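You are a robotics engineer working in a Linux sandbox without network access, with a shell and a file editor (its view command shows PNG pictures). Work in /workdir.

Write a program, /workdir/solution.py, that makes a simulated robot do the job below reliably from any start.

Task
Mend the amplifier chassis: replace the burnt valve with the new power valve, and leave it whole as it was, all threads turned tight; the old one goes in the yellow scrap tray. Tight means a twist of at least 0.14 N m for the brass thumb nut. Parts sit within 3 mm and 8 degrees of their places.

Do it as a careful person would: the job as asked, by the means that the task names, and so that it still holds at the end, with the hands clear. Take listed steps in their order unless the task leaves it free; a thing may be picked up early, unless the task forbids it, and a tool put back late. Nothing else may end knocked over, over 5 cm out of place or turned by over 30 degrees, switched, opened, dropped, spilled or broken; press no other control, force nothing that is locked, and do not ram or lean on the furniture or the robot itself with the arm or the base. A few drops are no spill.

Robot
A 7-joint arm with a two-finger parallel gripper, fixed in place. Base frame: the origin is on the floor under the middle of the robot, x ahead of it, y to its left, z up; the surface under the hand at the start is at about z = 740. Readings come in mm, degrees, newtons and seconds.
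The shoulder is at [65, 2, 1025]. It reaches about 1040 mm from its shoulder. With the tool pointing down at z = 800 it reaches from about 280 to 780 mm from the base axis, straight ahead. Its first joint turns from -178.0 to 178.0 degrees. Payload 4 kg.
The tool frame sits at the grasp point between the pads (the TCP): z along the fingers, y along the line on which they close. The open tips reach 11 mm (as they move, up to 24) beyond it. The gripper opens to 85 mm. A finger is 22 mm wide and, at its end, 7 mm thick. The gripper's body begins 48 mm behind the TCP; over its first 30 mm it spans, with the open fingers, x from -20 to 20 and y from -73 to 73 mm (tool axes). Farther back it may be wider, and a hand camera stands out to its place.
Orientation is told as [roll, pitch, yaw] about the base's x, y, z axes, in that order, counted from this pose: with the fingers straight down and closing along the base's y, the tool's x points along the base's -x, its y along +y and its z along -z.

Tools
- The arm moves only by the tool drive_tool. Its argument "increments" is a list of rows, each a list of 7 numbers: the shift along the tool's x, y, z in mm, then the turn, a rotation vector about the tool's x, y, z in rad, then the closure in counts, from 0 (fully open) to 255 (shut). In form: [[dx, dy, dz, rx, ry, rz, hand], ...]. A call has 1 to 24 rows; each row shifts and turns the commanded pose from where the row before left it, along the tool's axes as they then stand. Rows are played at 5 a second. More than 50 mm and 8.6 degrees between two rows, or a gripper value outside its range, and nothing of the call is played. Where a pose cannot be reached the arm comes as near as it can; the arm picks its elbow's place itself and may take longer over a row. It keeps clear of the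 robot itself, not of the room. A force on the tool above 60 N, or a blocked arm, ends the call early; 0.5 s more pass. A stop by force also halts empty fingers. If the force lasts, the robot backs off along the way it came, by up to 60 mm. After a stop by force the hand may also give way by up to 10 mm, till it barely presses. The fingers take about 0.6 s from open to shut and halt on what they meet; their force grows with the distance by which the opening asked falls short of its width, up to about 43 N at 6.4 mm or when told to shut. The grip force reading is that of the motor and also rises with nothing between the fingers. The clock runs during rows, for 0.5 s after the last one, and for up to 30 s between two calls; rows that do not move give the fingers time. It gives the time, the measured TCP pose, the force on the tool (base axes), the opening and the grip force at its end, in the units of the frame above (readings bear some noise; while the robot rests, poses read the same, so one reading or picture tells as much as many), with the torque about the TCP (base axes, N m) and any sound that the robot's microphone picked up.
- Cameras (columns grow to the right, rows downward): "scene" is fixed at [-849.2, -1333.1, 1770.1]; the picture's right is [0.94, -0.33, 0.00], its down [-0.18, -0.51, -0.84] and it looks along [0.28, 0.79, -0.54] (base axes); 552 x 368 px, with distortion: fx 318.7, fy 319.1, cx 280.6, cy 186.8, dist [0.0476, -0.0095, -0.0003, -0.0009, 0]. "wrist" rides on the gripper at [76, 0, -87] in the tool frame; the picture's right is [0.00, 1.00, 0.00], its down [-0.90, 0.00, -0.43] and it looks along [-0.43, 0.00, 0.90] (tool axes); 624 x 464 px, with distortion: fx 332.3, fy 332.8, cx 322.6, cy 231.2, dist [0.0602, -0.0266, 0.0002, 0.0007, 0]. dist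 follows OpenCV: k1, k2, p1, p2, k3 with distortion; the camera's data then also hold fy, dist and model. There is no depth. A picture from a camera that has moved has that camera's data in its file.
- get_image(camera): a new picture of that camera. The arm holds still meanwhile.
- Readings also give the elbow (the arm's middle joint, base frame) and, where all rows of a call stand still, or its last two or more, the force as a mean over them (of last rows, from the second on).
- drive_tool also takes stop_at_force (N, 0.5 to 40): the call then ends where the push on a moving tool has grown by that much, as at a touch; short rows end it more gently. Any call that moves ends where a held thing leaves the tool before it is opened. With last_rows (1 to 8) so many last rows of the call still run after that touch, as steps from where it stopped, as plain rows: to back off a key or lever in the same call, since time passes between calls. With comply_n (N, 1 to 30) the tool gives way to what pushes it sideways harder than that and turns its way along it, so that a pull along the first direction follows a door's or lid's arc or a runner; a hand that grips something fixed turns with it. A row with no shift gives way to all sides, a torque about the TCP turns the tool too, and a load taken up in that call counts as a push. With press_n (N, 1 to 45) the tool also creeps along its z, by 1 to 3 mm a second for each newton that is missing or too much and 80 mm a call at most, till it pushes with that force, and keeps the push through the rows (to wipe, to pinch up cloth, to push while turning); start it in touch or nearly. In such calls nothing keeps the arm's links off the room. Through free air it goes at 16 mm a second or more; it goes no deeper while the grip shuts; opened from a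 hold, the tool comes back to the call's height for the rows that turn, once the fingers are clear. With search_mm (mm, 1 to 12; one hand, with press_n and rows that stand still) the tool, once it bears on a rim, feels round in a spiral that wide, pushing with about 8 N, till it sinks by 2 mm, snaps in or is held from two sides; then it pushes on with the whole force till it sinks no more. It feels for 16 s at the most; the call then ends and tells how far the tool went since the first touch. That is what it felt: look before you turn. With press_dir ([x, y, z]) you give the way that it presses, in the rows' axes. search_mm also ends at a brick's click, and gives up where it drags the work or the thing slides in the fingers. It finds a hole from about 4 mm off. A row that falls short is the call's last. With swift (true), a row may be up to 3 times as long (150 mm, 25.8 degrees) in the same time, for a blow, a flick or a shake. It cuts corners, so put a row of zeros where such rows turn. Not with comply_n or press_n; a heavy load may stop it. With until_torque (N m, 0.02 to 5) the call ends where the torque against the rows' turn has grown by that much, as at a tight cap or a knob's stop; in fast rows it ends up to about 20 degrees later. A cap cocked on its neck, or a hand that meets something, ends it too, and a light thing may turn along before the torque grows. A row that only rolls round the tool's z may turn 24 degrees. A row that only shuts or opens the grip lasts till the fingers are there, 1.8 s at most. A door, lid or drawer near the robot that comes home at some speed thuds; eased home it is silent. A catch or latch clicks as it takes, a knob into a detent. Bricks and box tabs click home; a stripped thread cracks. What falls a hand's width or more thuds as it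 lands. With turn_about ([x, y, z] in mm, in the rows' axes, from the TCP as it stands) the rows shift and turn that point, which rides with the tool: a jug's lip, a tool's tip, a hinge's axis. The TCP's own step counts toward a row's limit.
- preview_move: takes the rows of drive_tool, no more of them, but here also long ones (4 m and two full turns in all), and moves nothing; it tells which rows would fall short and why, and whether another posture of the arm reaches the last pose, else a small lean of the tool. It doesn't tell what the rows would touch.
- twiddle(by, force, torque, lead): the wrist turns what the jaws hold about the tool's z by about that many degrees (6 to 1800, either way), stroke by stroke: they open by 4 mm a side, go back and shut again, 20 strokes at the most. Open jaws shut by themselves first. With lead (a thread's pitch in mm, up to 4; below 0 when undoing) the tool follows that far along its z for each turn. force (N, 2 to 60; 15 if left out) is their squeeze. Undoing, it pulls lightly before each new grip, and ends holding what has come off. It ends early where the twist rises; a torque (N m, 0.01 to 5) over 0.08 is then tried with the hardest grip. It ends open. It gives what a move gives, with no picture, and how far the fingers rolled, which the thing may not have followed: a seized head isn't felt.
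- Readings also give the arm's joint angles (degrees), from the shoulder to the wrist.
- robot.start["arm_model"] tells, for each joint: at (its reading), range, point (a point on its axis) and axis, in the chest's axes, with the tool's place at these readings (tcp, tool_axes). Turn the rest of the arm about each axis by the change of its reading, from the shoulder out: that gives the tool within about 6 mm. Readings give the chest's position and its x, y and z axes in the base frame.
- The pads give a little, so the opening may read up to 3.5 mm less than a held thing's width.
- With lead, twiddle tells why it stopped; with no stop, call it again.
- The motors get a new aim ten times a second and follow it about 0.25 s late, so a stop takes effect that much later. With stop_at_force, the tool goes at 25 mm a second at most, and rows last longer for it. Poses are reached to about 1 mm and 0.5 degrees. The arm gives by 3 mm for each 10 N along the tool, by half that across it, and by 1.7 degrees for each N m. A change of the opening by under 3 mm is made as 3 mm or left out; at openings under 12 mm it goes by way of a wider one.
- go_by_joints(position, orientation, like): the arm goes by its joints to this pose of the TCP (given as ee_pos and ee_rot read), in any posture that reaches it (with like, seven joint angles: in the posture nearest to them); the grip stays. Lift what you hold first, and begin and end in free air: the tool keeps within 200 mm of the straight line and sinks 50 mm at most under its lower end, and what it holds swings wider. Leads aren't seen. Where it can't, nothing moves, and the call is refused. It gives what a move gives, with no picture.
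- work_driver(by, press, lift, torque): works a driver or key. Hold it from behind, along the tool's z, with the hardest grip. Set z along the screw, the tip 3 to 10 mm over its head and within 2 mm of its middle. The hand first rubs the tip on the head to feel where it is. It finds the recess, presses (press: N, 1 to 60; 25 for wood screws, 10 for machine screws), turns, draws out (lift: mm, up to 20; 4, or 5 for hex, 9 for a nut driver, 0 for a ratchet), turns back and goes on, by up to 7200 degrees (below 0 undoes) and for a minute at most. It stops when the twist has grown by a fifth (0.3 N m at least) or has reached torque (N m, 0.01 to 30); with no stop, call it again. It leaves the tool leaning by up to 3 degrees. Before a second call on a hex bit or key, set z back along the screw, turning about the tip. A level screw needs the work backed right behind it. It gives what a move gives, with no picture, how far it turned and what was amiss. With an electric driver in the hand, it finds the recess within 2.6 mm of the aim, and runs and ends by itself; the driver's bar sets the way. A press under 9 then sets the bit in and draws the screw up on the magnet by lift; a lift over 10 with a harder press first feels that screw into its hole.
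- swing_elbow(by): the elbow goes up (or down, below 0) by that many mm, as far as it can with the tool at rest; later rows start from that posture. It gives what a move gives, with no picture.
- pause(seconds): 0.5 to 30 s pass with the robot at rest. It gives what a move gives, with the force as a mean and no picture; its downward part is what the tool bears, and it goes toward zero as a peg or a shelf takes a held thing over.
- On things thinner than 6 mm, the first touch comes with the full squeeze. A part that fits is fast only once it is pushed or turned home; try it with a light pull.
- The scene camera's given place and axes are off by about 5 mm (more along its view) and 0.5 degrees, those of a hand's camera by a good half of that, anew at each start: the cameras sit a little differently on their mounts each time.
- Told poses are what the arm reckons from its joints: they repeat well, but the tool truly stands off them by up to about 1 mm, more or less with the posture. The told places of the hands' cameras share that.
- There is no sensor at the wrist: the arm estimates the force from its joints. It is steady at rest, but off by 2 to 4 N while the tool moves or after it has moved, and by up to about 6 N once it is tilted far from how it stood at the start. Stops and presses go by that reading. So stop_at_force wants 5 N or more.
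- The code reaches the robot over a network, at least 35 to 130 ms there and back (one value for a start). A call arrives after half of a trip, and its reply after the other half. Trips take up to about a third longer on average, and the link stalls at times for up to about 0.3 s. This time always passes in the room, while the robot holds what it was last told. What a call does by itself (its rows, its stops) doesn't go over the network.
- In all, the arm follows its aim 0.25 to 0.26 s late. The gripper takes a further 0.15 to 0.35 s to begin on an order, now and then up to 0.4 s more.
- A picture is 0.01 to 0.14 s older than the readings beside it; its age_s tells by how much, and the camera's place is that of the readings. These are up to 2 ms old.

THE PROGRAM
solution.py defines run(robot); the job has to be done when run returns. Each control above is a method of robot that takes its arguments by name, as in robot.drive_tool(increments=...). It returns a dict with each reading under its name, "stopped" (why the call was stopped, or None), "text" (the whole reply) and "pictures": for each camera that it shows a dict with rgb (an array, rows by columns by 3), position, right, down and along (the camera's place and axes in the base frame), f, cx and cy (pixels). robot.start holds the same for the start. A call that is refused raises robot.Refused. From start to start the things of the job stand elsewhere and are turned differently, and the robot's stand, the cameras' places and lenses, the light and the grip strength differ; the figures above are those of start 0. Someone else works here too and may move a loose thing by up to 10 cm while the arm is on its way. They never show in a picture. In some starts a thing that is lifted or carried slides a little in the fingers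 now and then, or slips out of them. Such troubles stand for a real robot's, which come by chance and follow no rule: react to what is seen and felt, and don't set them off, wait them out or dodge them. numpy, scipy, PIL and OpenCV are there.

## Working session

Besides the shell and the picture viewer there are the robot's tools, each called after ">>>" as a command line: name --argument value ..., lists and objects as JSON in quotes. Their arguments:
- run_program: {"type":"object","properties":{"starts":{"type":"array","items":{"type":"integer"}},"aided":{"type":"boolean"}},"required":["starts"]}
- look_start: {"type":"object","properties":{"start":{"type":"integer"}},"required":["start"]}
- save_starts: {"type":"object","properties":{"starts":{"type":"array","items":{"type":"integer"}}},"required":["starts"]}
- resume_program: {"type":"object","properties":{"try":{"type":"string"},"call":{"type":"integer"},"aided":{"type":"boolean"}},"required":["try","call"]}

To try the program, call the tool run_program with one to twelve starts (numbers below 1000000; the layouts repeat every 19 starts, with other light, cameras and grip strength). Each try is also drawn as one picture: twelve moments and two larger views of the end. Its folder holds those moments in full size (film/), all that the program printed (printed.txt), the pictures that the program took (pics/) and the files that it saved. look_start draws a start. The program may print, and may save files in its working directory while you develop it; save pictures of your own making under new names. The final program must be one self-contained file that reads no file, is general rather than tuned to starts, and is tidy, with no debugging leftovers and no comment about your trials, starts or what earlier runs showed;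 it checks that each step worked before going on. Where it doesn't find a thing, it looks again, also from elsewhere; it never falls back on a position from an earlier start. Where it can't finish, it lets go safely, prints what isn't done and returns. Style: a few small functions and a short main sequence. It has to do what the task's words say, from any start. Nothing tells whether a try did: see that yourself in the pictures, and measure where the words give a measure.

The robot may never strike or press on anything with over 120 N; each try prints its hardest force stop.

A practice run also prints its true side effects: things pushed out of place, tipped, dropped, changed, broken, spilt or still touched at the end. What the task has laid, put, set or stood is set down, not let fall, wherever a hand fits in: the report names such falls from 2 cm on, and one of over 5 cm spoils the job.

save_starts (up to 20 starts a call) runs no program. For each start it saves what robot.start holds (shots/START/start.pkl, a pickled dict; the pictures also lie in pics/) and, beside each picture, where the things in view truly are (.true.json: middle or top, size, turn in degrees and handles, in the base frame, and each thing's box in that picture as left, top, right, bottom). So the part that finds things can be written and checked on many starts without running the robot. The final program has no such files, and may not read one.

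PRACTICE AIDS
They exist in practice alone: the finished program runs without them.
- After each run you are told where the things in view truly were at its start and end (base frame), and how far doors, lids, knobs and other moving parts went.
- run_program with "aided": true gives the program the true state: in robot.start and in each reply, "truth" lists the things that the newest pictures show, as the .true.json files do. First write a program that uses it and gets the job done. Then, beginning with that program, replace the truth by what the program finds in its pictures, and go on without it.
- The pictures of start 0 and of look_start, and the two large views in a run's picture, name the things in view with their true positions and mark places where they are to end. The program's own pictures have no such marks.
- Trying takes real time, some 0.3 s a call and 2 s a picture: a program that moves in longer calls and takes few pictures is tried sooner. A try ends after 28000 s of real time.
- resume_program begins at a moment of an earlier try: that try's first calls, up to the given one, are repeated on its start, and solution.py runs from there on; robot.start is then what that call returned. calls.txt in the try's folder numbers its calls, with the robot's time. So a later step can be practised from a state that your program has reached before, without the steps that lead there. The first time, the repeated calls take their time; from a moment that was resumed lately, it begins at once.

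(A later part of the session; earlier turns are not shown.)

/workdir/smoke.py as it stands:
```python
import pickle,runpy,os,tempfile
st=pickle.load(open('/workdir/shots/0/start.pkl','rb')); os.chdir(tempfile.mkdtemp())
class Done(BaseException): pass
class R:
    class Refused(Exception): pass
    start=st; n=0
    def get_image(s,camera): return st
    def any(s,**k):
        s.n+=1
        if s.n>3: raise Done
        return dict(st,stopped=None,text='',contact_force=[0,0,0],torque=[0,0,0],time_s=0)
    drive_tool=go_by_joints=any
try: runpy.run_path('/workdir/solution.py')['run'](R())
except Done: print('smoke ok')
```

>>> run_program --starts '[312,313,314,315,316,317,318,319,320,321,322,323]' --aided false

```text
start 312: the program ran to its end; ended at 988 s after 338 calls; force stops 0; side effects: none; picture: runs/035_start312/film.png
truly, at the start (base frame, mm): amplifier chassis middle [512.0, 375.0, 829.0], turned -14.0 degrees; red valve guard middle [506.0, 353.0, 885.0], turned -14.0 degrees; power valve middle [479.0, 360.0, 841.0], turned -14.0 degrees; power valve middle [809.0, 246.0, 765.0], turned 26.0 degrees; brass thumb nut middle [438.0, 370.0, 900.0], turned -14.0 degrees; brass thumb nut middle [574.0, 336.0, 900.0], turned -14.0 degrees; burnt valve middle [533.0, 347.0, 841.0], turned -14.0 degrees; yellow scrap tray inside top [675.0, 119.0, 754.0], turned -45.0 degrees
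truly, at the end (base frame, mm): amplifier chassis middle [511.0, 375.0, 829.0], turned -14.0 degrees; red valve guard middle [507.0, 354.0, 885.0], turned -14.0 degrees; power valve middle [479.0, 360.0, 841.0], turned -14.0 degrees; power valve middle [533.0, 347.0, 841.0], turned -14.0 degrees; brass thumb nut middle [438.0, 370.0, 900.0], turned -19.0 degrees; brass thumb nut middle [574.0, 336.0, 900.0], turned -56.0 degrees; burnt valve middle [673.0, 128.0, 769.0], turned 35.0 degrees; yellow scrap tray inside top [675.0, 119.0, 754.0], turned -45.0 degrees; amplifier board middle [571.0, 329.0, 753.0], turned -45.0 degrees; amplifier leaflet middle [803.0, 502.0, 873.0], turned -51.0 degrees; yellow scrap tray middle [675.0, 119.0, 762.0], turned -45.0 degrees
truly, parts that move: brown carton right bottom flap turns from 90 (shut) to 0 (open) degrees: 1 at the start, 1 to 1 on the way, 1 at the end; brown carton left bottom flap turns from 90 (shut) to 0 (open) degrees: -1.1 at the start, -1.1 to -1.1 on the way, -1.1 at the end
The amplifier is mended.

start 313: the program ran to its end; ended at 960 s after 341 calls; force stops 0; side effects: none; picture: runs/035_start313/film.png
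truly, at the start (base frame, mm): amplifier chassis middle [388.0, 383.0, 829.0], turned -28.0 degrees; red valve guard middle [378.0, 363.0, 885.0], turned -28.0 degrees; power valve middle [353.0, 376.0, 841.0], turned -28.0 degrees; power valve middle [725.0, 301.0, 765.0], turned -5.0 degrees; brass thumb nut middle [316.0, 396.0, 900.0], turned -28.0 degrees; brass thumb nut middle [440.0, 331.0, 900.0], turned -28.0 degrees; burnt valve middle [402.0, 350.0, 841.0], turned -28.0 degrees; yellow scrap tray inside top [584.0, 168.0, 754.0], turned -42.0 degrees
truly, at the end (base frame, mm): amplifier chassis middle [388.0, 382.0, 829.0], turned -28.0 degrees; red valve guard middle [377.0, 362.0, 885.0], turned -28.0 degrees; power valve middle [352.0, 375.0, 841.0], turned -28.0 degrees; power valve middle [402.0, 349.0, 841.0], turned -28.0 degrees; brass thumb nut middle [315.0, 395.0, 900.0], turned 51.0 degrees; brass thumb nut middle [439.0, 330.0, 900.0], turned -120.0 degrees; burnt valve middle [579.0, 174.0, 769.0], turned 70.0 degrees; yellow scrap tray inside top [584.0, 167.0, 754.0], turned -42.0 degrees; amplifier board middle [468.0, 371.0, 753.0], turned -42.0 degrees; yellow scrap tray middle [584.0, 167.0, 762.0], turned -42.0 degrees; amplifier leaflet middle [698.0, 542.0, 873.0], turned -45.0 degrees
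truly, parts that move: brown carton right bottom flap turns from 90 (shut) to 0 (open) degrees: 1 at the start, 1 to 1 on the way, 1 at the end; brown carton left bottom flap turns from 90 (shut) to 0 (open) degrees: -1.1 at the start, -1.1 to -1.1 on the way, -1.1 at the end; brown carton front bottom flap turns from 90 (shut) to 0 (open) degrees: 0.2 at the start, 0.2 to 0.2 on the way, 0.2 at the end
Trouble: the fingers met something on their way to the burnt valve.
Trouble: the fingers met something on their way to the burnt valve.
The amplifier is mended.

start 314: the program ran to its end; ended at 836 s after 271 calls; force stops 0; side effects: none; picture: runs/035_start314/film.png
truly, at the start (base frame, mm): amplifier chassis middle [546.0, 173.0, 829.0], turned 7.0 degrees; red valve guard middle [549.0, 151.0, 885.0], turned 7.0 degrees; power valve middle [521.0, 148.0, 841.0], turned 7.0 degrees; power valve middle [775.0, 25.0, 798.0], turned -46.0 degrees; brass thumb nut middle [479.0, 143.0, 900.0], turned 7.0 degrees; brass thumb nut middle [618.0, 159.0, 900.0], turned 7.0 degrees; burnt valve middle [576.0, 154.0, 841.0], turned 7.0 degrees; yellow scrap tray inside top [691.0, -82.0, 754.0], turned -46.0 degrees
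truly, at the end (base frame, mm): amplifier chassis middle [547.0, 173.0, 829.0], turned 7.0 degrees; red valve guard middle [549.0, 151.0, 885.0], turned 7.0 degrees; power valve middle [521.0, 147.0, 841.0], turned 7.0 degrees; power valve middle [577.0, 153.0, 841.0], turned 7.0 degrees; brass thumb nut middle [480.0, 143.0, 900.0], turned 132.0 degrees; brass thumb nut middle [619.0, 159.0, 900.0], turned -25.0 degrees; burnt valve middle [688.0, -79.0, 769.0], turned 54.0 degrees; yellow scrap tray inside top [691.0, -82.0, 754.0], turned -46.0 degrees; amplifier board middle [589.0, 129.0, 753.0], turned -46.0 degrees; amplifier leaflet middle [754.0, 361.0, 873.0], turned -49.0 degrees; yellow scrap tray middle [691.0, -82.0, 762.0], turned -46.0 degrees
The amplifier is mended.

start 315: the program ran to its end; ended at 1808 s after 510 calls; force stops 0; side effects: none; picture: runs/035_start315/film.png
truly, at the start (base frame, mm): amplifier chassis middle [503.0, 378.0, 829.0], turned -28.0 degrees; red valve guard middle [493.0, 358.0, 885.0], turned -28.0 degrees; power valve middle [468.0, 371.0, 841.0], turned -28.0 degrees; power valve middle [771.0, 251.0, 765.0], turned -152.0 degrees; brass thumb nut middle [431.0, 391.0, 900.0], turned -28.0 degrees; brass thumb nut middle [554.0, 325.0, 900.0], turned -28.0 degrees; burnt valve middle [517.0, 345.0, 841.0], turned -28.0 degrees; yellow scrap tray inside top [634.0, 95.0, 754.0], turned -46.0 degrees
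truly, at the end (base frame, mm): amplifier chassis middle [503.0, 378.0, 829.0], turned -28.0 degrees; red valve guard middle [493.0, 358.0, 885.0], turned -28.0 degrees; power valve middle [468.0, 371.0, 841.0], turned -28.0 degrees; power valve middle [819.0, 278.0, 755.0], turned -114.0 degrees; brass thumb nut middle [431.0, 391.0, 900.0], turned -28.0 degrees; brass thumb nut middle [554.0, 325.0, 900.0], turned -28.0 degrees; burnt valve middle [517.0, 345.0, 841.0], turned -28.0 degrees; yellow scrap tray inside top [634.0, 95.0, 754.0], turned -46.0 degrees; amplifier board middle [532.0, 306.0, 753.0], turned -46.0 degrees; amplifier leaflet middle [727.0, 529.0, 873.0], turned -50.0 degrees; yellow scrap tray middle [634.0, 95.0, 762.0], turned -46.0 degrees
truly, parts that move: brown carton right bottom flap turns from 90 (shut) to 0 (open) degrees: 1 at the start, 1 to 1 on the way, 1 at the end
Trouble: the new valve slipped out of the fingers.
Trouble: the new valve was not found.
Trouble: the new valve was not found.
Trouble: the new valve was not found.
Trouble: the new valve was not found.
Trouble: the new valve was not found.
Not done: stand the new valve ready; take off the left nut; take off the right nut; take off the guard; tell which valve is burnt; take out the burnt valve; have both nuts at hand; plug in the new valve; put the guard back; tighten the left nut; tighten the right nut; see the burnt valve lie in the tray; see that the chassis is closed.

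start 316: the program ran to its end; ended at 1050 s after 334 calls; force stops 0; side effects: none; picture: runs/035_start316/film.png
truly, at the start (base frame, mm): amplifier chassis middle [309.0, 468.0, 829.0], turned -54.0 degrees; red valve guard middle [290.0, 454.0, 885.0], turned -54.0 degrees; power valve middle [274.0, 477.0, 841.0], turned -54.0 degrees; power valve middle [585.0, 317.0, 765.0], turned -3.0 degrees; brass thumb nut middle [249.0, 511.0, 900.0], turned -54.0 degrees; brass thumb nut middle [332.0, 398.0, 900.0], turned -54.0 degrees; burnt valve middle [307.0, 432.0, 841.0], turned -54.0 degrees; yellow scrap tray inside top [446.0, 194.0, 754.0], turned -46.0 degrees
truly, at the end (base frame, mm): amplifier chassis middle [308.0, 468.0, 829.0], turned -54.0 degrees; red valve guard middle [290.0, 455.0, 885.0], turned -54.0 degrees; power valve middle [274.0, 477.0, 841.0], turned -54.0 degrees; power valve middle [306.0, 431.0, 841.0], turned -54.0 degrees; brass thumb nut middle [249.0, 511.0, 900.0], turned -88.0 degrees; brass thumb nut middle [332.0, 398.0, 900.0], turned 79.0 degrees; burnt valve middle [445.0, 199.0, 769.0], turned 52.0 degrees; yellow scrap tray inside top [446.0, 194.0, 754.0], turned -46.0 degrees; amplifier board middle [347.0, 406.0, 753.0], turned -46.0 degrees; amplifier leaflet middle [531.0, 641.0, 873.0], turned -40.0 degrees; yellow scrap tray middle [446.0, 194.0, 762.0], turned -46.0 degrees
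The amplifier is mended.

start 317: the program ran to its end; ended at 1162 s after 432 calls; force stops 0; side effects: none; picture: runs/035_start317/film.png
truly, at the start (base frame, mm): amplifier chassis middle [384.0, -478.0, 829.0], turned -143.0 degrees; red valve guard middle [370.0, -460.0, 885.0], turned -143.0 degrees; power valve middle [392.0, -443.0, 841.0], turned -143.0 degrees; power valve middle [215.0, -837.0, 765.0], turned 81.0 degrees; brass thumb nut middle [426.0, -417.0, 900.0], turned -143.0 degrees; brass thumb nut middle [314.0, -502.0, 900.0], turned -143.0 degrees; burnt valve middle [348.0, -477.0, 841.0], turned -143.0 degrees; yellow scrap tray inside top [97.0, -705.0, 754.0], turned -133.0 degrees
truly, at the end (base frame, mm): amplifier chassis middle [385.0, -478.0, 829.0], turned -143.0 degrees; red valve guard middle [371.0, -460.0, 885.0], turned -142.0 degrees; power valve middle [393.0, -443.0, 841.0], turned -143.0 degrees; power valve middle [348.0, -476.0, 841.0], turned -143.0 degrees; brass thumb nut middle [427.0, -417.0, 900.0], turned 155.0 degrees; brass thumb nut middle [315.0, -502.0, 900.0], turned 77.0 degrees; burnt valve middle [101.0, -695.0, 769.0], turned 116.0 degrees; yellow scrap tray inside top [98.0, -705.0, 754.0], turned -133.0 degrees; amplifier board middle [304.0, -593.0, 753.0], turned -133.0 degrees; amplifier leaflet middle [534.0, -764.0, 873.0], turned -136.0 degrees
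Trouble: the right nut slipped out of the fingers.
The amplifier is mended.

start 318: the program ran to its end; ended at 865 s after 308 calls; force stops 0; side effects: none; picture: runs/035_start318/film.png
truly, at the start (base frame, mm): amplifier chassis middle [510.0, -199.0, 829.0], turned -101.0 degrees; red valve guard middle [488.0, -194.0, 885.0], turned -101.0 degrees; power valve middle [493.0, -167.0, 841.0], turned -101.0 degrees; power valve middle [636.0, -454.0, 765.0], turned -147.0 degrees; brass thumb nut middle [501.0, -125.0, 900.0], turned -101.0 degrees; brass thumb nut middle [474.0, -263.0, 900.0], turned -101.0 degrees; burnt valve middle [482.0, -222.0, 841.0], turned -101.0 degrees; yellow scrap tray inside top [425.0, -432.0, 754.0], turned -90.0 degrees
truly, at the end (base frame, mm): amplifier chassis middle [509.0, -198.0, 829.0], turned -101.0 degrees; red valve guard middle [488.0, -194.0, 885.0], turned -101.0 degrees; power valve middle [493.0, -167.0, 841.0], turned -101.0 degrees; power valve middle [481.0, -221.0, 841.0], turned -101.0 degrees; brass thumb nut middle [501.0, -125.0, 900.0], turned -116.0 degrees; brass thumb nut middle [473.0, -263.0, 900.0], turned -113.0 degrees; burnt valve middle [428.0, -425.0, 769.0], turned 11.0 degrees; yellow scrap tray inside top [425.0, -432.0, 754.0], turned -90.0 degrees; amplifier board middle [500.0, -210.0, 753.0], turned -90.0 degrees; amplifier leaflet middle [784.0, -165.0, 873.0], turned -95.0 degrees; yellow scrap tray middle [425.0, -432.0, 762.0], turned -90.0 degrees
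The amplifier is mended.

start 319: the program ran to its end; ended at 925 s after 321 calls; force stops 0; side effects: none; picture: runs/035_start319/film.png
truly, at the start (base frame, mm): amplifier chassis middle [624.0, 257.0, 829.0], turned -44.0 degrees; red valve guard middle [608.0, 240.0, 885.0], turned -44.0 degrees; power valve middle [588.0, 260.0, 841.0], turned -44.0 degrees; power valve middle [761.0, -99.0, 765.0], turned -1.0 degrees; brass thumb nut middle [558.0, 289.0, 900.0], turned -44.0 degrees; brass thumb nut middle [659.0, 192.0, 900.0], turned -44.0 degrees; burnt valve middle [629.0, 221.0, 841.0], turned -44.0 degrees; yellow scrap tray inside top [561.0, -89.0, 754.0], turned -89.0 degrees
truly, at the end (base frame, mm): amplifier chassis middle [625.0, 256.0, 829.0], turned -44.0 degrees; red valve guard middle [609.0, 241.0, 885.0], turned -44.0 degrees; power valve middle [589.0, 259.0, 841.0], turned -44.0 degrees; power valve middle [629.0, 221.0, 841.0], turned -44.0 degrees; brass thumb nut middle [558.0, 288.0, 900.0], turned 98.0 degrees; brass thumb nut middle [660.0, 192.0, 900.0], turned -70.0 degrees; burnt valve middle [565.0, -92.0, 769.0], turned 171.0 degrees; yellow scrap tray inside top [561.0, -89.0, 754.0], turned -89.0 degrees; amplifier board middle [633.0, 134.0, 753.0], turned -89.0 degrees; amplifier leaflet middle [937.0, 143.0, 873.0], turned -84.0 degrees; yellow scrap tray middle [561.0, -89.0, 762.0], turned -89.0 degrees
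truly, parts that move: brown carton right bottom flap turns from 90 (shut) to 0 (open) degrees: 1 at the start, 1 to 1 on the way, 1 at the end; brown carton left bottom flap turns from 90 (shut) to 0 (open) degrees: -1.1 at the start, -1.1 to -1.1 on the way, -1.1 at the end; brown carton front bottom flap turns from 90 (shut) to 0 (open) degrees: 0.2 at the start, 0.2 to 0.2 on the way, 0.2 at the end
Trouble: the left nut is not where it should be.
The amplifier is mended.

start 320: the program ran to its end; ended at 1228 s after 421 calls; force stops 0; side effects: none; picture: runs/035_start320/film.png
truly, at the start (base frame, mm): amplifier chassis middle [547.0, -414.0, 829.0], turned -97.0 degrees; red valve guard middle [525.0, -412.0, 885.0], turned -97.0 degrees; power valve middle [528.0, -384.0, 841.0], turned -97.0 degrees; power valve middle [408.0, -757.0, 765.0], turned 88.0 degrees; brass thumb nut middle [533.0, -342.0, 900.0], turned -97.0 degrees; burnt valve middle [521.0, -440.0, 841.0], turned -97.0 degrees; yellow scrap tray inside top [278.0, -606.0, 754.0], turned -135.0 degrees
truly, at the end (base frame, mm): amplifier chassis middle [548.0, -416.0, 829.0], turned -97.0 degrees; red valve guard middle [526.0, -413.0, 885.0], turned -97.0 degrees; power valve middle [529.0, -385.0, 841.0], turned -97.0 degrees; power valve middle [523.0, -441.0, 841.0], turned -97.0 degrees; brass thumb nut middle [534.0, -344.0, 900.0], turned 95.0 degrees; brass thumb nut middle [517.0, -483.0, 900.0], turned -161.0 degrees; burnt valve middle [280.0, -603.0, 769.0], turned -55.0 degrees; yellow scrap tray inside top [279.0, -607.0, 754.0], turned -135.0 degrees; amplifier board middle [489.0, -503.0, 753.0], turned -135.0 degrees; amplifier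 leaflet middle [749.0, -649.0, 873.0], turned -129.0 degrees; yellow scrap tray middle [279.0, -607.0, 762.0], turned -135.0 degrees
truly, parts that move: brown carton right bottom flap turns from 90 (shut) to 0 (open) degrees: 1 at the start, 1 to 1 on the way, 1 at the end
Trouble: the left nut slipped out of the fingers.
Trouble: the new valve has shifted too far in the fingers.
The amplifier is mended.

start 321: the program ran to its end; ended at 918 s after 311 calls; force stops 0; side effects: none; picture: runs/035_start321/film.png
truly, at the start (base frame, mm): amplifier chassis middle [404.0, 425.0, 829.0], turned -50.0 degrees; red valve guard middle [386.0, 411.0, 885.0], turned -50.0 degrees; power valve middle [368.0, 432.0, 841.0], turned -50.0 degrees; power valve middle [660.0, 254.0, 765.0], turned 42.0 degrees; brass thumb nut middle [342.0, 464.0, 900.0], turned -50.0 degrees; brass thumb nut middle [431.0, 357.0, 900.0], turned -50.0 degrees; burnt valve middle [404.0, 389.0, 841.0], turned -50.0 degrees; yellow scrap tray inside top [536.0, 116.0, 754.0], turned -47.0 degrees
truly, at the end (base frame, mm): amplifier chassis middle [404.0, 426.0, 829.0], turned -50.0 degrees; red valve guard middle [386.0, 411.0, 885.0], turned -50.0 degrees; power valve middle [369.0, 433.0, 841.0], turned -50.0 degrees; power valve middle [404.0, 389.0, 841.0], turned -50.0 degrees; brass thumb nut middle [342.0, 465.0, 900.0], turned 36.0 degrees; brass thumb nut middle [431.0, 357.0, 900.0], turned 6.0 degrees; burnt valve middle [531.0, 122.0, 769.0], turned -155.0 degrees; yellow scrap tray inside top [536.0, 117.0, 754.0], turned -47.0 degrees; amplifier board middle [439.0, 330.0, 753.0], turned -47.0 degrees; amplifier leaflet middle [625.0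, 534.0, 873.0], turned -44.0 degrees; yellow scrap tray middle [536.0, 117.0, 762.0], turned -47.0 degrees
The amplifier is mended.

start 322: the program ran to its end; ended at 1106 s after 386 calls; force stops 0; side effects: none; picture: runs/035_start322/film.png
truly, at the start (base frame, mm): amplifier chassis middle [401.0, -477.0, 829.0], turned -123.0 degrees; red valve guard middle [382.0, -465.0, 885.0], turned -123.0 degrees; power valve middle [398.0, -441.0, 841.0], turned -123.0 degrees; power valve middle [268.0, -738.0, 765.0], turned 45.0 degrees; brass thumb nut middle [420.0, -406.0, 900.0], turned -123.0 degrees; brass thumb nut middle [344.0, -523.0, 900.0], turned -123.0 degrees; burnt valve middle [367.0, -488.0, 841.0], turned -123.0 degrees; yellow scrap tray inside top [136.0, -586.0, 754.0], turned -137.0 degrees
truly, at the end (base frame, mm): amplifier chassis middle [401.0, -476.0, 829.0], turned -123.0 degrees; red valve guard middle [382.0, -465.0, 885.0], turned -123.0 degrees; power valve middle [397.0, -440.0, 841.0], turned -123.0 degrees; power valve middle [366.0, -487.0, 841.0], turned -123.0 degrees; brass thumb nut middle [420.0, -405.0, 900.0], turned -43.0 degrees; brass thumb nut middle [343.0, -523.0, 900.0], turned -149.0 degrees; burnt valve middle [139.0, -585.0, 769.0], turned -57.0 degrees; yellow scrap tray inside top [136.0, -586.0, 754.0], turned -137.0 degrees; amplifier board middle [349.0, -489.0, 753.0], turned -137.0 degrees; amplifier leaflet middle [537.0, -719.0, 873.0], turned -135.0 degrees; yellow scrap tray middle [136.0, -586.0, 762.0], turned -137.0 degrees
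The amplifier is mended.

start 323: the program ran to its end; ended at 937 s after 321 calls; force stops 0; side effects: none; picture: runs/035_start323/film.png
truly, at the start (base frame, mm): amplifier chassis middle [426.0, -92.0, 829.0], turned -125.0 degrees; red valve guard middle [408.0, -80.0, 885.0], turned -125.0 degrees; power valve middle [424.0, -57.0, 841.0], turned -125.0 degrees; power valve middle [510.0, -415.0, 798.0], turned -90.0 degrees; brass thumb nut middle [447.0, -22.0, 900.0], turned -125.0 degrees; brass thumb nut middle [368.0, -137.0, 900.0], turned -125.0 degrees; burnt valve middle [392.0, -103.0, 841.0], turned -125.0 degrees; yellow scrap tray inside top [375.0, -432.0, 754.0], turned -90.0 degrees
truly, at the end (base frame, mm): amplifier chassis middle [427.0, -93.0, 829.0], turned -125.0 degrees; red valve guard middle [409.0, -80.0, 885.0], turned -125.0 degrees; power valve middle [424.0, -57.0, 841.0], turned -125.0 degrees; power valve middle [392.0, -102.0, 841.0], turned -125.0 degrees; brass thumb nut middle [448.0, -22.0, 900.0], turned -166.0 degrees; brass thumb nut middle [368.0, -137.0, 900.0], turned -1.0 degrees; burnt valve middle [373.0, -429.0, 769.0], turned 171.0 degrees; yellow scrap tray inside top [376.0, -432.0, 754.0], turned -90.0 degrees; amplifier board middle [451.0, -210.0, 753.0], turned -90.0 degrees; amplifier leaflet middle [714.0, -222.0, 873.0], turned -90.0 degrees; yellow scrap tray middle [376.0, -432.0, 762.0], turned -90.0 degrees
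truly, parts that move: brown carton left bottom flap turns from 90 (shut) to 0 (open) degrees: -1.1 at the start, -1.1 to -1.1 on the way, -1.1 at the end; brown carton right bottom flap turns from 90 (shut) to 0 (open) degrees: 1 at the start, 1 to 1 on the way, 1 at the end; brown carton front bottom flap turns from 90 (shut) to 0 (open) degrees: 0.2 at the start, 0.2 to 0.2 on the way, 0.2 at the end
Trouble: the new valve has shifted too far in the fingers.
Trouble: the new valve has shifted too far in the fingers.
The amplifier is mended.
```

View /workdir/runs/035_start315/film.png

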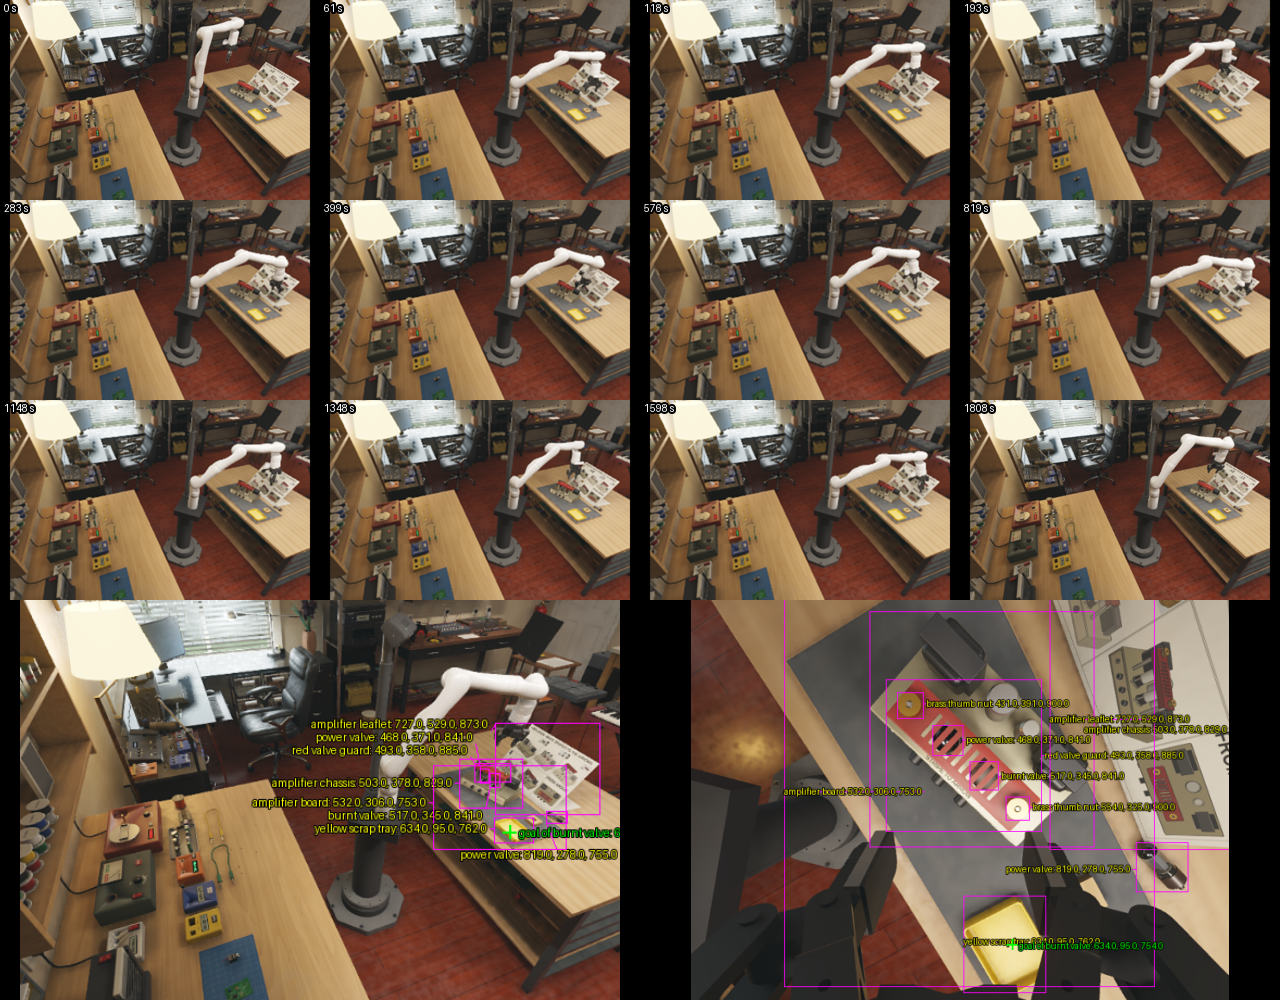

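```bash
cd /workdir && ls runs/035_start315 && ls runs/035_start315/pics | head -80 && sed -n 1,90p runs/035_start315/calls.txt | cut -c1-220
```

```text
calls.txt
film
film.png
pics
printed.txt
solution.py
000_scene.json
000_scene.png
000_wrist.json
000_wrist.png
001_wrist.json
001_wrist.png
004_wrist.json
004_wrist.png
006_wrist.json
006_wrist.png
009_wrist.json
009_wrist.png
012_wrist.json
012_wrist.png
014_wrist.json
014_wrist.png
017_wrist.json
017_wrist.png
019_wrist.json
019_wrist.png
023_wrist.json
023_wrist.png
028_wrist.json
028_wrist.png
031_wrist.json
031_wrist.png
035_wrist.json
035_wrist.png
038_wrist.json
038_wrist.png
046_wrist.json
046_wrist.png
050_wrist.json
050_wrist.png
052_wrist.json
052_wrist.png
055_wrist.json
055_wrist.png
059_wrist.json
059_wrist.png
061_wrist.json
061_wrist.png
066_wrist.json
066_wrist.png
071_wrist.json
071_wrist.png
076_wrist.json
076_wrist.png
080_wrist.json
080_wrist.png
083_wrist.json
083_wrist.png
085_wrist.json
085_wrist.png
088_wrist.json
088_wrist.png
091_wrist.json
091_wrist.png
093_wrist.json
093_wrist.png
097_wrist.json
097_wrist.png
102_wrist.json
102_wrist.png
105_wrist.json
105_wrist.png
108_wrist.json
108_wrist.png
111_wrist.json
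111_wrist.png
114_wrist.json
114_wrist.png
118_wrist.json
118_wrist.png
123_wrist.json
123_wrist.png
128_wrist.json
128_wrist.png
132_wrist.json
132_wrist.png
1 0.1 s get_image
2 7.3 s go_by_joints
3 7.3 s get_image
4 10.9 s drive_tool
5 10.9 s get_image
6 13.5 s drive_tool
7 13.6 s get_image
8 22.8 s go_by_joints
9 22.9 s get_image
10 24.1 s drive_tool
11 24.2 s get_image
12 37.1 s go_by_joints
13 37.1 s get_image
14 41.0 s go_by_joints
15 41.1 s get_image
16 54.8 s go_by_joints
17 55.8 s drive_tool
18 55.9 s get_image
19 57.5 s drive_tool
20 61.4 s go_by_joints
21 62.1 s drive_tool
22 62.2 s get_image
23 67.4 s drive_tool
24 67.4 s get_image
25 71.0 s drive_tool
26 73.1 s drive_tool
27 73.2 s get_image
28 74.3 s drive_tool
29 75.0 s go_by_joints
30 75.1 s get_image
31 77.3 s drive_tool
32 78.7 s drive_tool
33 80.6 s drive_tool
34 82.5 s drive_tool
35 85.1 s drive_tool
36 85.2 s get_image
37 88.6 s drive_tool
38 92.2 s drive_tool
39 92.2 s get_image
40 96.5 s drive_tool
41 96.5 s get_image
42 117.5 s go_by_joints
43 117.6 s get_image
44 135.9 s go_by_joints
45 136.8 s drive_tool
46 136.8 s get_image
47 139.8 s drive_tool
48 139.8 s get_image
49 142.9 s drive_tool
50 148.2 s go_by_joints
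51 148.9 s drive_tool
52 149.0 s get_image
53 153.8 s drive_tool
54 159.2 s go_by_joints
55 159.9 s drive_tool
56 160.0 s get_image
57 162.7 s drive_tool
58 167.8 s go_by_joints
59 168.6 s drive_tool
60 168.7 s get_image
61 173.5 s drive_tool
62 180.8 s go_by_joints
63 180.8 s get_image
64 192.8 s drive_tool
65 192.8 s get_image
66 202.5 s go_by_joints
67 202.6 s get_image
68 208.1 s go_by_joints
69 208.2 s get_image
70 221.3 s drive_tool
71 221.4 s get_image
72 223.3 s drive_tool
73 223.3 s get_image
74 226.0 s drive_tool
75 228.4 s drive_tool
76 229.2 s drive_tool
77 229.3 s get_image
78 231.8 s drive_tool
79 234.2 s go_by_joints
80 235.0 s drive_tool
81 235.1 s get_image
82 239.6 s drive_tool
83 242.8 s go_by_joints
84 242.9 s get_image
85 253.7 s drive_tool
86 253.8 s get_image
87 268.4 s drive_tool
88 268.4 s get_image
89 282.9 s drive_tool
90 283.0 s get_image
```

```bash
cd /workdir && cat devtail.py && cat build.sh && ls && sed -n 1,80p ev.py
```

```text
# ---- development logging
import pickle as _pk, sys as _sys, time as _time
np.set_printoptions(precision=2,suppress=True,linewidth=200)
_look=Arm.look; _note=Arm.note; _N=[0]; _T=[None]; _L=open('log.txt','w',buffering=1)
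_W0=_time.time()
def log(*a): _L.write(' '.join(map(str,a))+'\n')
def _chain(n=4):
    f=_sys._getframe(2); out=[]
    while f and len(out)<n:
        if f.f_code.co_name not in ('<lambda>','run','_look2','_note2','_run_code','<module>','<listcomp>','attempt','main') and not f.f_code.co_name.startswith('_'): out.append(f.f_code.co_name)
        f=f.f_back
    return '<'.join(out)
def _look2(self,past_load=False):
    r=self.robot.get_image(camera='wrist'); pic=r['pictures']['wrist']; _T[0]=r.get('truth')
    tag=_chain()
    _pk.dump(dict(pic={k:v for k,v in pic.items()},tool=self.pose,w=self.width,mount=self.mount,truth=_T[0],tag=tag,bench=dict(self.bench),load=self.load,held=self.held),open(f'v{_N[0]:03d}.pkl','wb'))
    log(f'  [look {_N[0]}] {tag}'); _N[0]+=1
    b=[list(product(*zip(low,high))) for low,high in finger_boxes(self.width)]+(self.load_points() if past_load else [])
    return View(pic,self.mount,[place(self.pose,p) for p in b])
def _note2(self,r):
    keys=('time_s','ee_pos','ee_rot','contact_force','torque','gripper_width','grip_force','joint angles','elbow','chest','joints allow','mean force')
    extra=' | '.join(l[:160] for l in r['text'].split('\n') if not l.startswith(keys))
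    log('    t%.0f'%r['time_s'],'W%.0f'%(_time.time()-_W0),_chain(3),r['ee_pos'],r['ee_rot'],'F',r['contact_force'],'Tz',r['torque'][2],'w',r['gripper_width'],'q',np.int32(r['joint angles']).tolist(),extra)
    return _note(self,r)
Arm.look=_look2; Arm.note=_note2
def truth(name):
    return [t for t in (_T[0] or []) if name in t['name']]
def tr(name):
    for t in truth(name): log('      TRUE',t['name'],t.get('centre',t.get('top')),t.get('yaw'),t.get('tilt'))
def xyz(p): return None if p is None else '%.1f %.1f %.1f yaw %.1f z-axis %s'%(*p[:3,3],yaw_of(p),p[:3,2].round(3))
import builtins as _b
def print(*a): log('PRINT',*a); _b.print(*a)
_locate=locate
def locate(arm,name):
    _locate(arm,name); p=arm.bench[name]; log('LOCATED',name,'chassis',place(inv(arm.bench['chassis']),p[:3,3]).round(),'board',place(inv(arm.bench['board']),p[:3,3]).round(),'tilt %.0f'%tilt_of(p))
_sight=sight
def sight(view,name,pose):
    s,q=fit_pose([view],PARTS[name].outline,[pose],(3,3,0,0,0,0 if is_upright(pose) and name!="guard" else 3))
    log('      SIGHT',name,'q %.2f off %.1f'%(q,gap(s,pose)[0]))
    return _sight(view,name,pose)
#!/bin/bash
# build.sh [extra files]  -> solution.py
cd /workdir; cat src/[0-9]*.py "$@" > solution.py; python3 -m py_compile solution.py && python3 smoke.py 2>&1 | tail -4
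__pycache__
build.sh
dev.py
dev_block.py
dev_drop.py
dev_plug.py
devtail.py
dump.py
dump_land.py
e1.py
e2.py
e3.py
e4.py
e5.py
e6.py
e_chassis.py
e_fit.py
e_held.py
e_land.py
e_misc.py
e_nut.py
e_reg.py
ed1.py
ed2.py
ed3.py
edit.py
ev.py
geo.py
kin.py
land_a.pkl
land_b.pkl
landed.py
lg.py
lib.py
m0.npy
m1.txt
m2.txt
m4a.txt
m4b.txt
m5a.txt
m5b.txt
ma.txt
mb.txt
mc.py
mc1.pkl
mc2.pkl
mcs.py
mkstate.py
mock.py
mock2.py
mock3.py
mock4.py
mock5.py
mont.py
moved.py
mp.py
o1.txt
o2.txt
p1.py
p2.py
p3.py
p4.py
p5.py
p6.py
pics
prof.py
runs
shots
slips.py
smoke.py
solution.py
solution_final1.py
sp.pkl
src
src_028
src_029pre
src_final1
src_v1
src_v2
src_v3
st.py
start0
sv.py
t1.py
t10.py
t11.py
t12.py
t13.py
t14.py
t15.py
t16.py
t17.py
t18.py
t19.py
t2.py
t20.py
t21.py
t22.py
t23.py
t24.py
t25.py
t26.py
t27.py
t28.py
t29.py
t3.py
t30.py
t31.py
t32.py
t33.py
t34.py
t35.py
t36.py
t37.py
t38.py
t4.py
t40.py
t41.py
t42.py
t43.py
t44.py
t45.py
t46.py
t47.py
t48.py
t49.py
t5.py
t50.py
t51.py
t52.py
t53.py
t54.py
t55.py
t56.py
t57.py
t58.py
t59.py
t6.py
t60.py
t61.py
t62.py
t63.py
t64.py
t7.py
t70.py
t71.py
t72.py
t73.py
t74.py
t75.py
t76.py
t77.py
t78.py
t8.py
t9.py
t90.py
t91.pkl
t91.py
t92.py
t93.py
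t94.py
t95.py
t96.py
t97.py
t98.py
t99.py
truths.py
vm.py
vw.py
x1.py
x2.py
x3.py
x4.py
x5.py
x6.py
x7.py
import sys,time
from dev import *
def views(pat,runs='0*'):
    import re
    for f in sorted(glob.glob(f'/workdir/runs/{runs}/v[0-9][0-9][0-9].pkl')):
        d=pickle.load(open(f,'rb'))
        if 'bench' in d and re.search(pat,d['tag']):
            v=View(d['pic'],d['mount'],d['tool'],d['w'],[place(d['tool']@d['held'],POINTS[kind_of(d['load'])])] if d['load'] and d['tag'].startswith('view_of') else ()); v.raw=d['pic']['rgb']; v.truth=d['truth'] or []; v.d=d; v.id=f.split('/')[-2]+':'+f[-7:-4]
            yield v
def tr(v,name,near=None):
    t=[t for t in v.truth if t['name']==name]
    if near is not None: t.sort(key=lambda t:norm(np.array(t.get('centre') or t.get('top'))[:2]-near[:2]))
    return t[0] if t else None
def true_chassis(v):
    t=tr(v,'amplifier chassis')
    return None if t is None else flat(*t['centre'][:2],t['yaw'],PLATE)@shift(0,-22.3)
```

```bash
cd /workdir && cat mont.py | head -40; cat runs/035_start315/pics/050_wrist.json; python3 - <<'E'
import glob,cv2,numpy as np
fs=sorted(glob.glob('/workdir/runs/035_start315/pics/*_wrist.png'))[11:31]
ims=[]
for f in fs:
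    im=cv2.resize(cv2.imread(f),(416,309),interpolation=cv2.INTER_AREA)
    cv2.putText(im,f.split('/')[-1][:3],(5,22),0,0.8,(0,255,0),2); ims.append(im)
cv2.imwrite('/tmp/m315.png',np.vstack([np.hstack(ims[i:i+4]) for i in range(0,20,4)]))
E
```

```text
import sys
from PIL import Image
out=sys.argv[1]; cols=int(sys.argv[2]); sc=float(sys.argv[3])
ims=[Image.open(f).convert('RGB') for f in sys.argv[4:]]
w=int(max(i.width for i in ims)*sc);h=int(max(i.height for i in ims)*sc)
W=Image.new('RGB',(w*cols,h*((len(ims)+cols-1)//cols)))
for j,im in enumerate(ims): W.paste(im.resize((int(im.width*sc),int(im.height*sc)),Image.BICUBIC),(j%cols*w,j//cols*h))
W.save(out)
{"position": [773.1, 252.3, 984.4], "right": [-0.5004, -0.8659, 0.0019], "down": [-0.8573, 0.4958, 0.1385], "along": [-0.1208, 0.0677, -0.9904], "f": 332.3, "cx": 322.6, "cy": 231.2, "fy": 332.8, "dist": [0.0602, -0.0266, 0.0002, 0.0007, 0], "model": "radial", "age_s": 0.033}
```

View /tmp/m315.png

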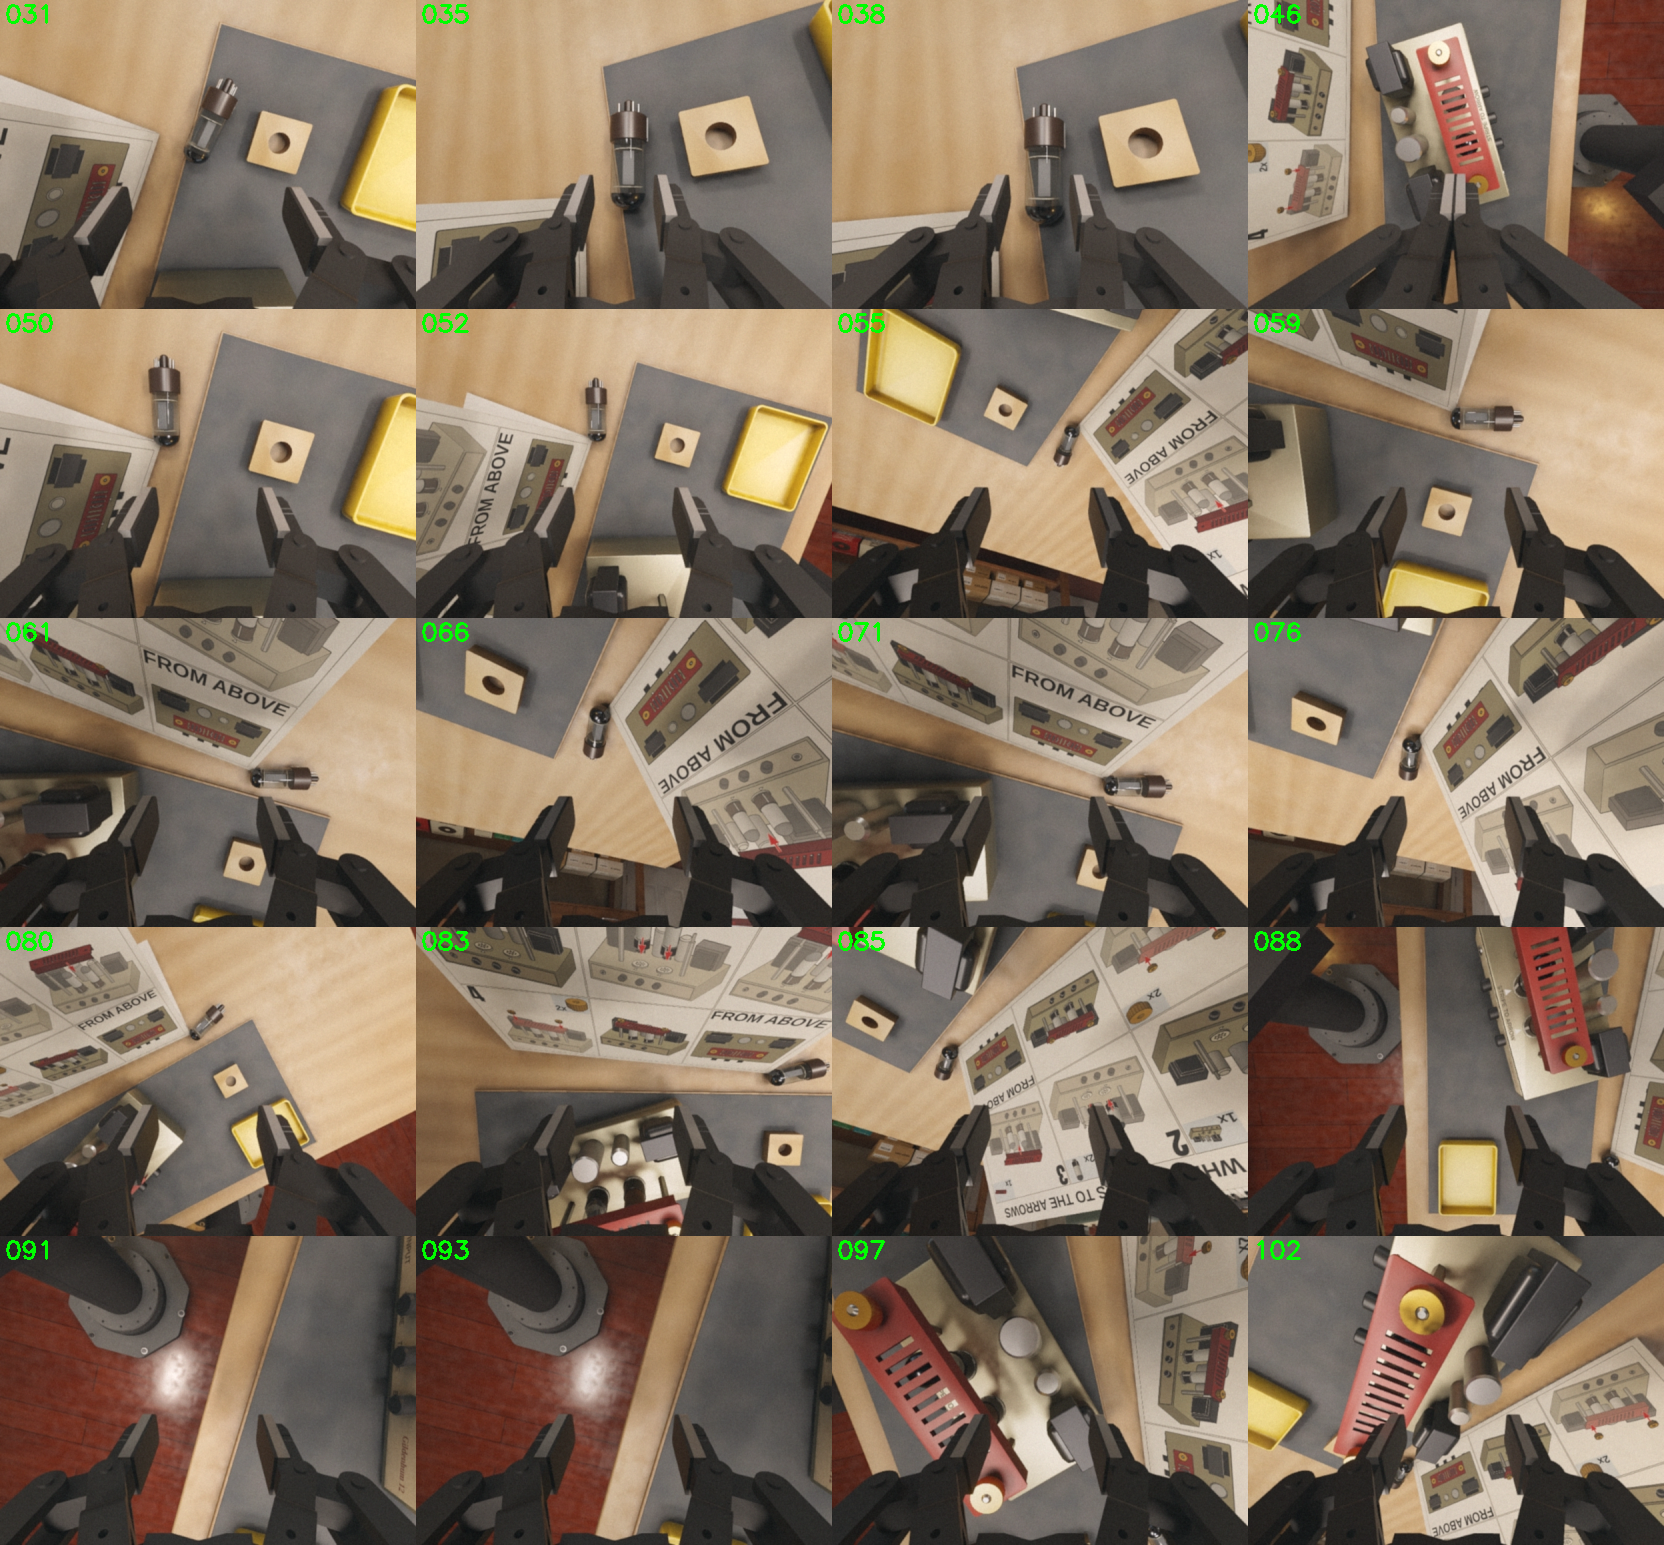

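```bash
cd /workdir && cat dev.py | head -40
```

```text
import pickle,glob
exec(''.join(open(f).read() for f in sorted(glob.glob('/workdir/src/[0-9]*.py'))))
_View=View
def View(pic,mount,tool,w,extra=()):
    v=_View(pic,mount,[place(tool,list(product(*zip(a,b)))) for a,b in finger_boxes(w)]+list(extra)); v.tool=tool; return v
np.set_printoptions(precision=2,suppress=True,linewidth=160)
def tool_of(p,r):
    T=shift(*p); T[:3,:3]=Rotation.from_euler('xyz',r,degrees=True).as_matrix(); return T@DOWN
def old(run,i,mount=np.zeros(6),w=85.3):
    p,r,pic,tr=pickle.load(open(f'/workdir/runs/{run}/v{i:02d}.pkl','rb'))
    v=View(pic,mount,tool_of(p,r),w); v.raw=pic['rgb']; return v
def draw(v,curves,sc=3,crop=None,col=(0,255,0),raw=True,pad=25,size=None):
    px=[v.pixels(c) for c in curves]
    im=np.uint8(v.raw if raw else np.nan_to_num(v.rgb,nan=255))[...,::-1]
    if crop is None:
        a=np.vstack(px); crop=(*np.maximum(a.min(0)-pad,0).astype(int),*np.minimum(a.max(0)+pad,(624,464)).astype(int))
    x0,y0,x1,y1=crop
    if x1<=x0 or y1<=y0: x0,y0,x1,y1=0,0,624,464
    if size: sc=size/max(x1-x0,y1-y0)
    im=cv2.resize(im[y0:y1,x0:x1],None,fx=sc,fy=sc,interpolation=cv2.INTER_CUBIC)
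    for p in px:
        for q in ((p-(x0,y0)+.5)*sc-.5): cv2.circle(im,(int(q[0]*8),int(q[1]*8)),8,col,-1,cv2.LINE_AA,3)
    return im
def sheet(ims,cols,out='/workdir/pics/a.png'):
    h=max(i.shape[0] for i in ims);w=max(i.shape[1] for i in ims)
    W=np.zeros((h*((len(ims)+cols-1)//cols),w*cols,3),np.uint8)
    for k,i in enumerate(ims): W[k//cols*h:k//cols*h+i.shape[0],k%cols*w:k%cols*w+i.shape[1]]=i
    cv2.imwrite(out,W)
from truths import things
def shot(i):
    s=pickle.load(open(f'/workdir/shots/{i}/start.pkl','rb')); pic=s['pictures']['wrist']
    v=View(pic,np.zeros(6),tool_of(s['ee_pos'],s['ee_rot']),s['gripper_width']); v.raw=pic['rgb']; return v
def true_board(i):
    tr,y=things(i%19)['yellow scrap tray inside'][0]
    return flat(*tr[:2],y)@shift(-222,75)
def load(run,i,mount=None):
    d=pickle.load(open(glob.glob(f'/workdir/runs/{run}*')[0]+f'/v{i:03d}.pkl','rb')) if '_' not in run else pickle.load(open(f'/workdir/runs/{run}/v{i:03d}.pkl','rb'))
    v=View(d['pic'],d['mount'] if mount is None else mount,d['tool'],d['w']); v.raw=d['pic']['rgb']; v.truth=d['truth']; v.tag=d['tag']; v.w=d['w']; return v
def nviews(run): return len(glob.glob(f'/workdir/runs/{run}/v[0-9][0-9][0-9].pkl'))
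def plot(x,ys,w=450,h=200,ymax=255,xr=None):
```

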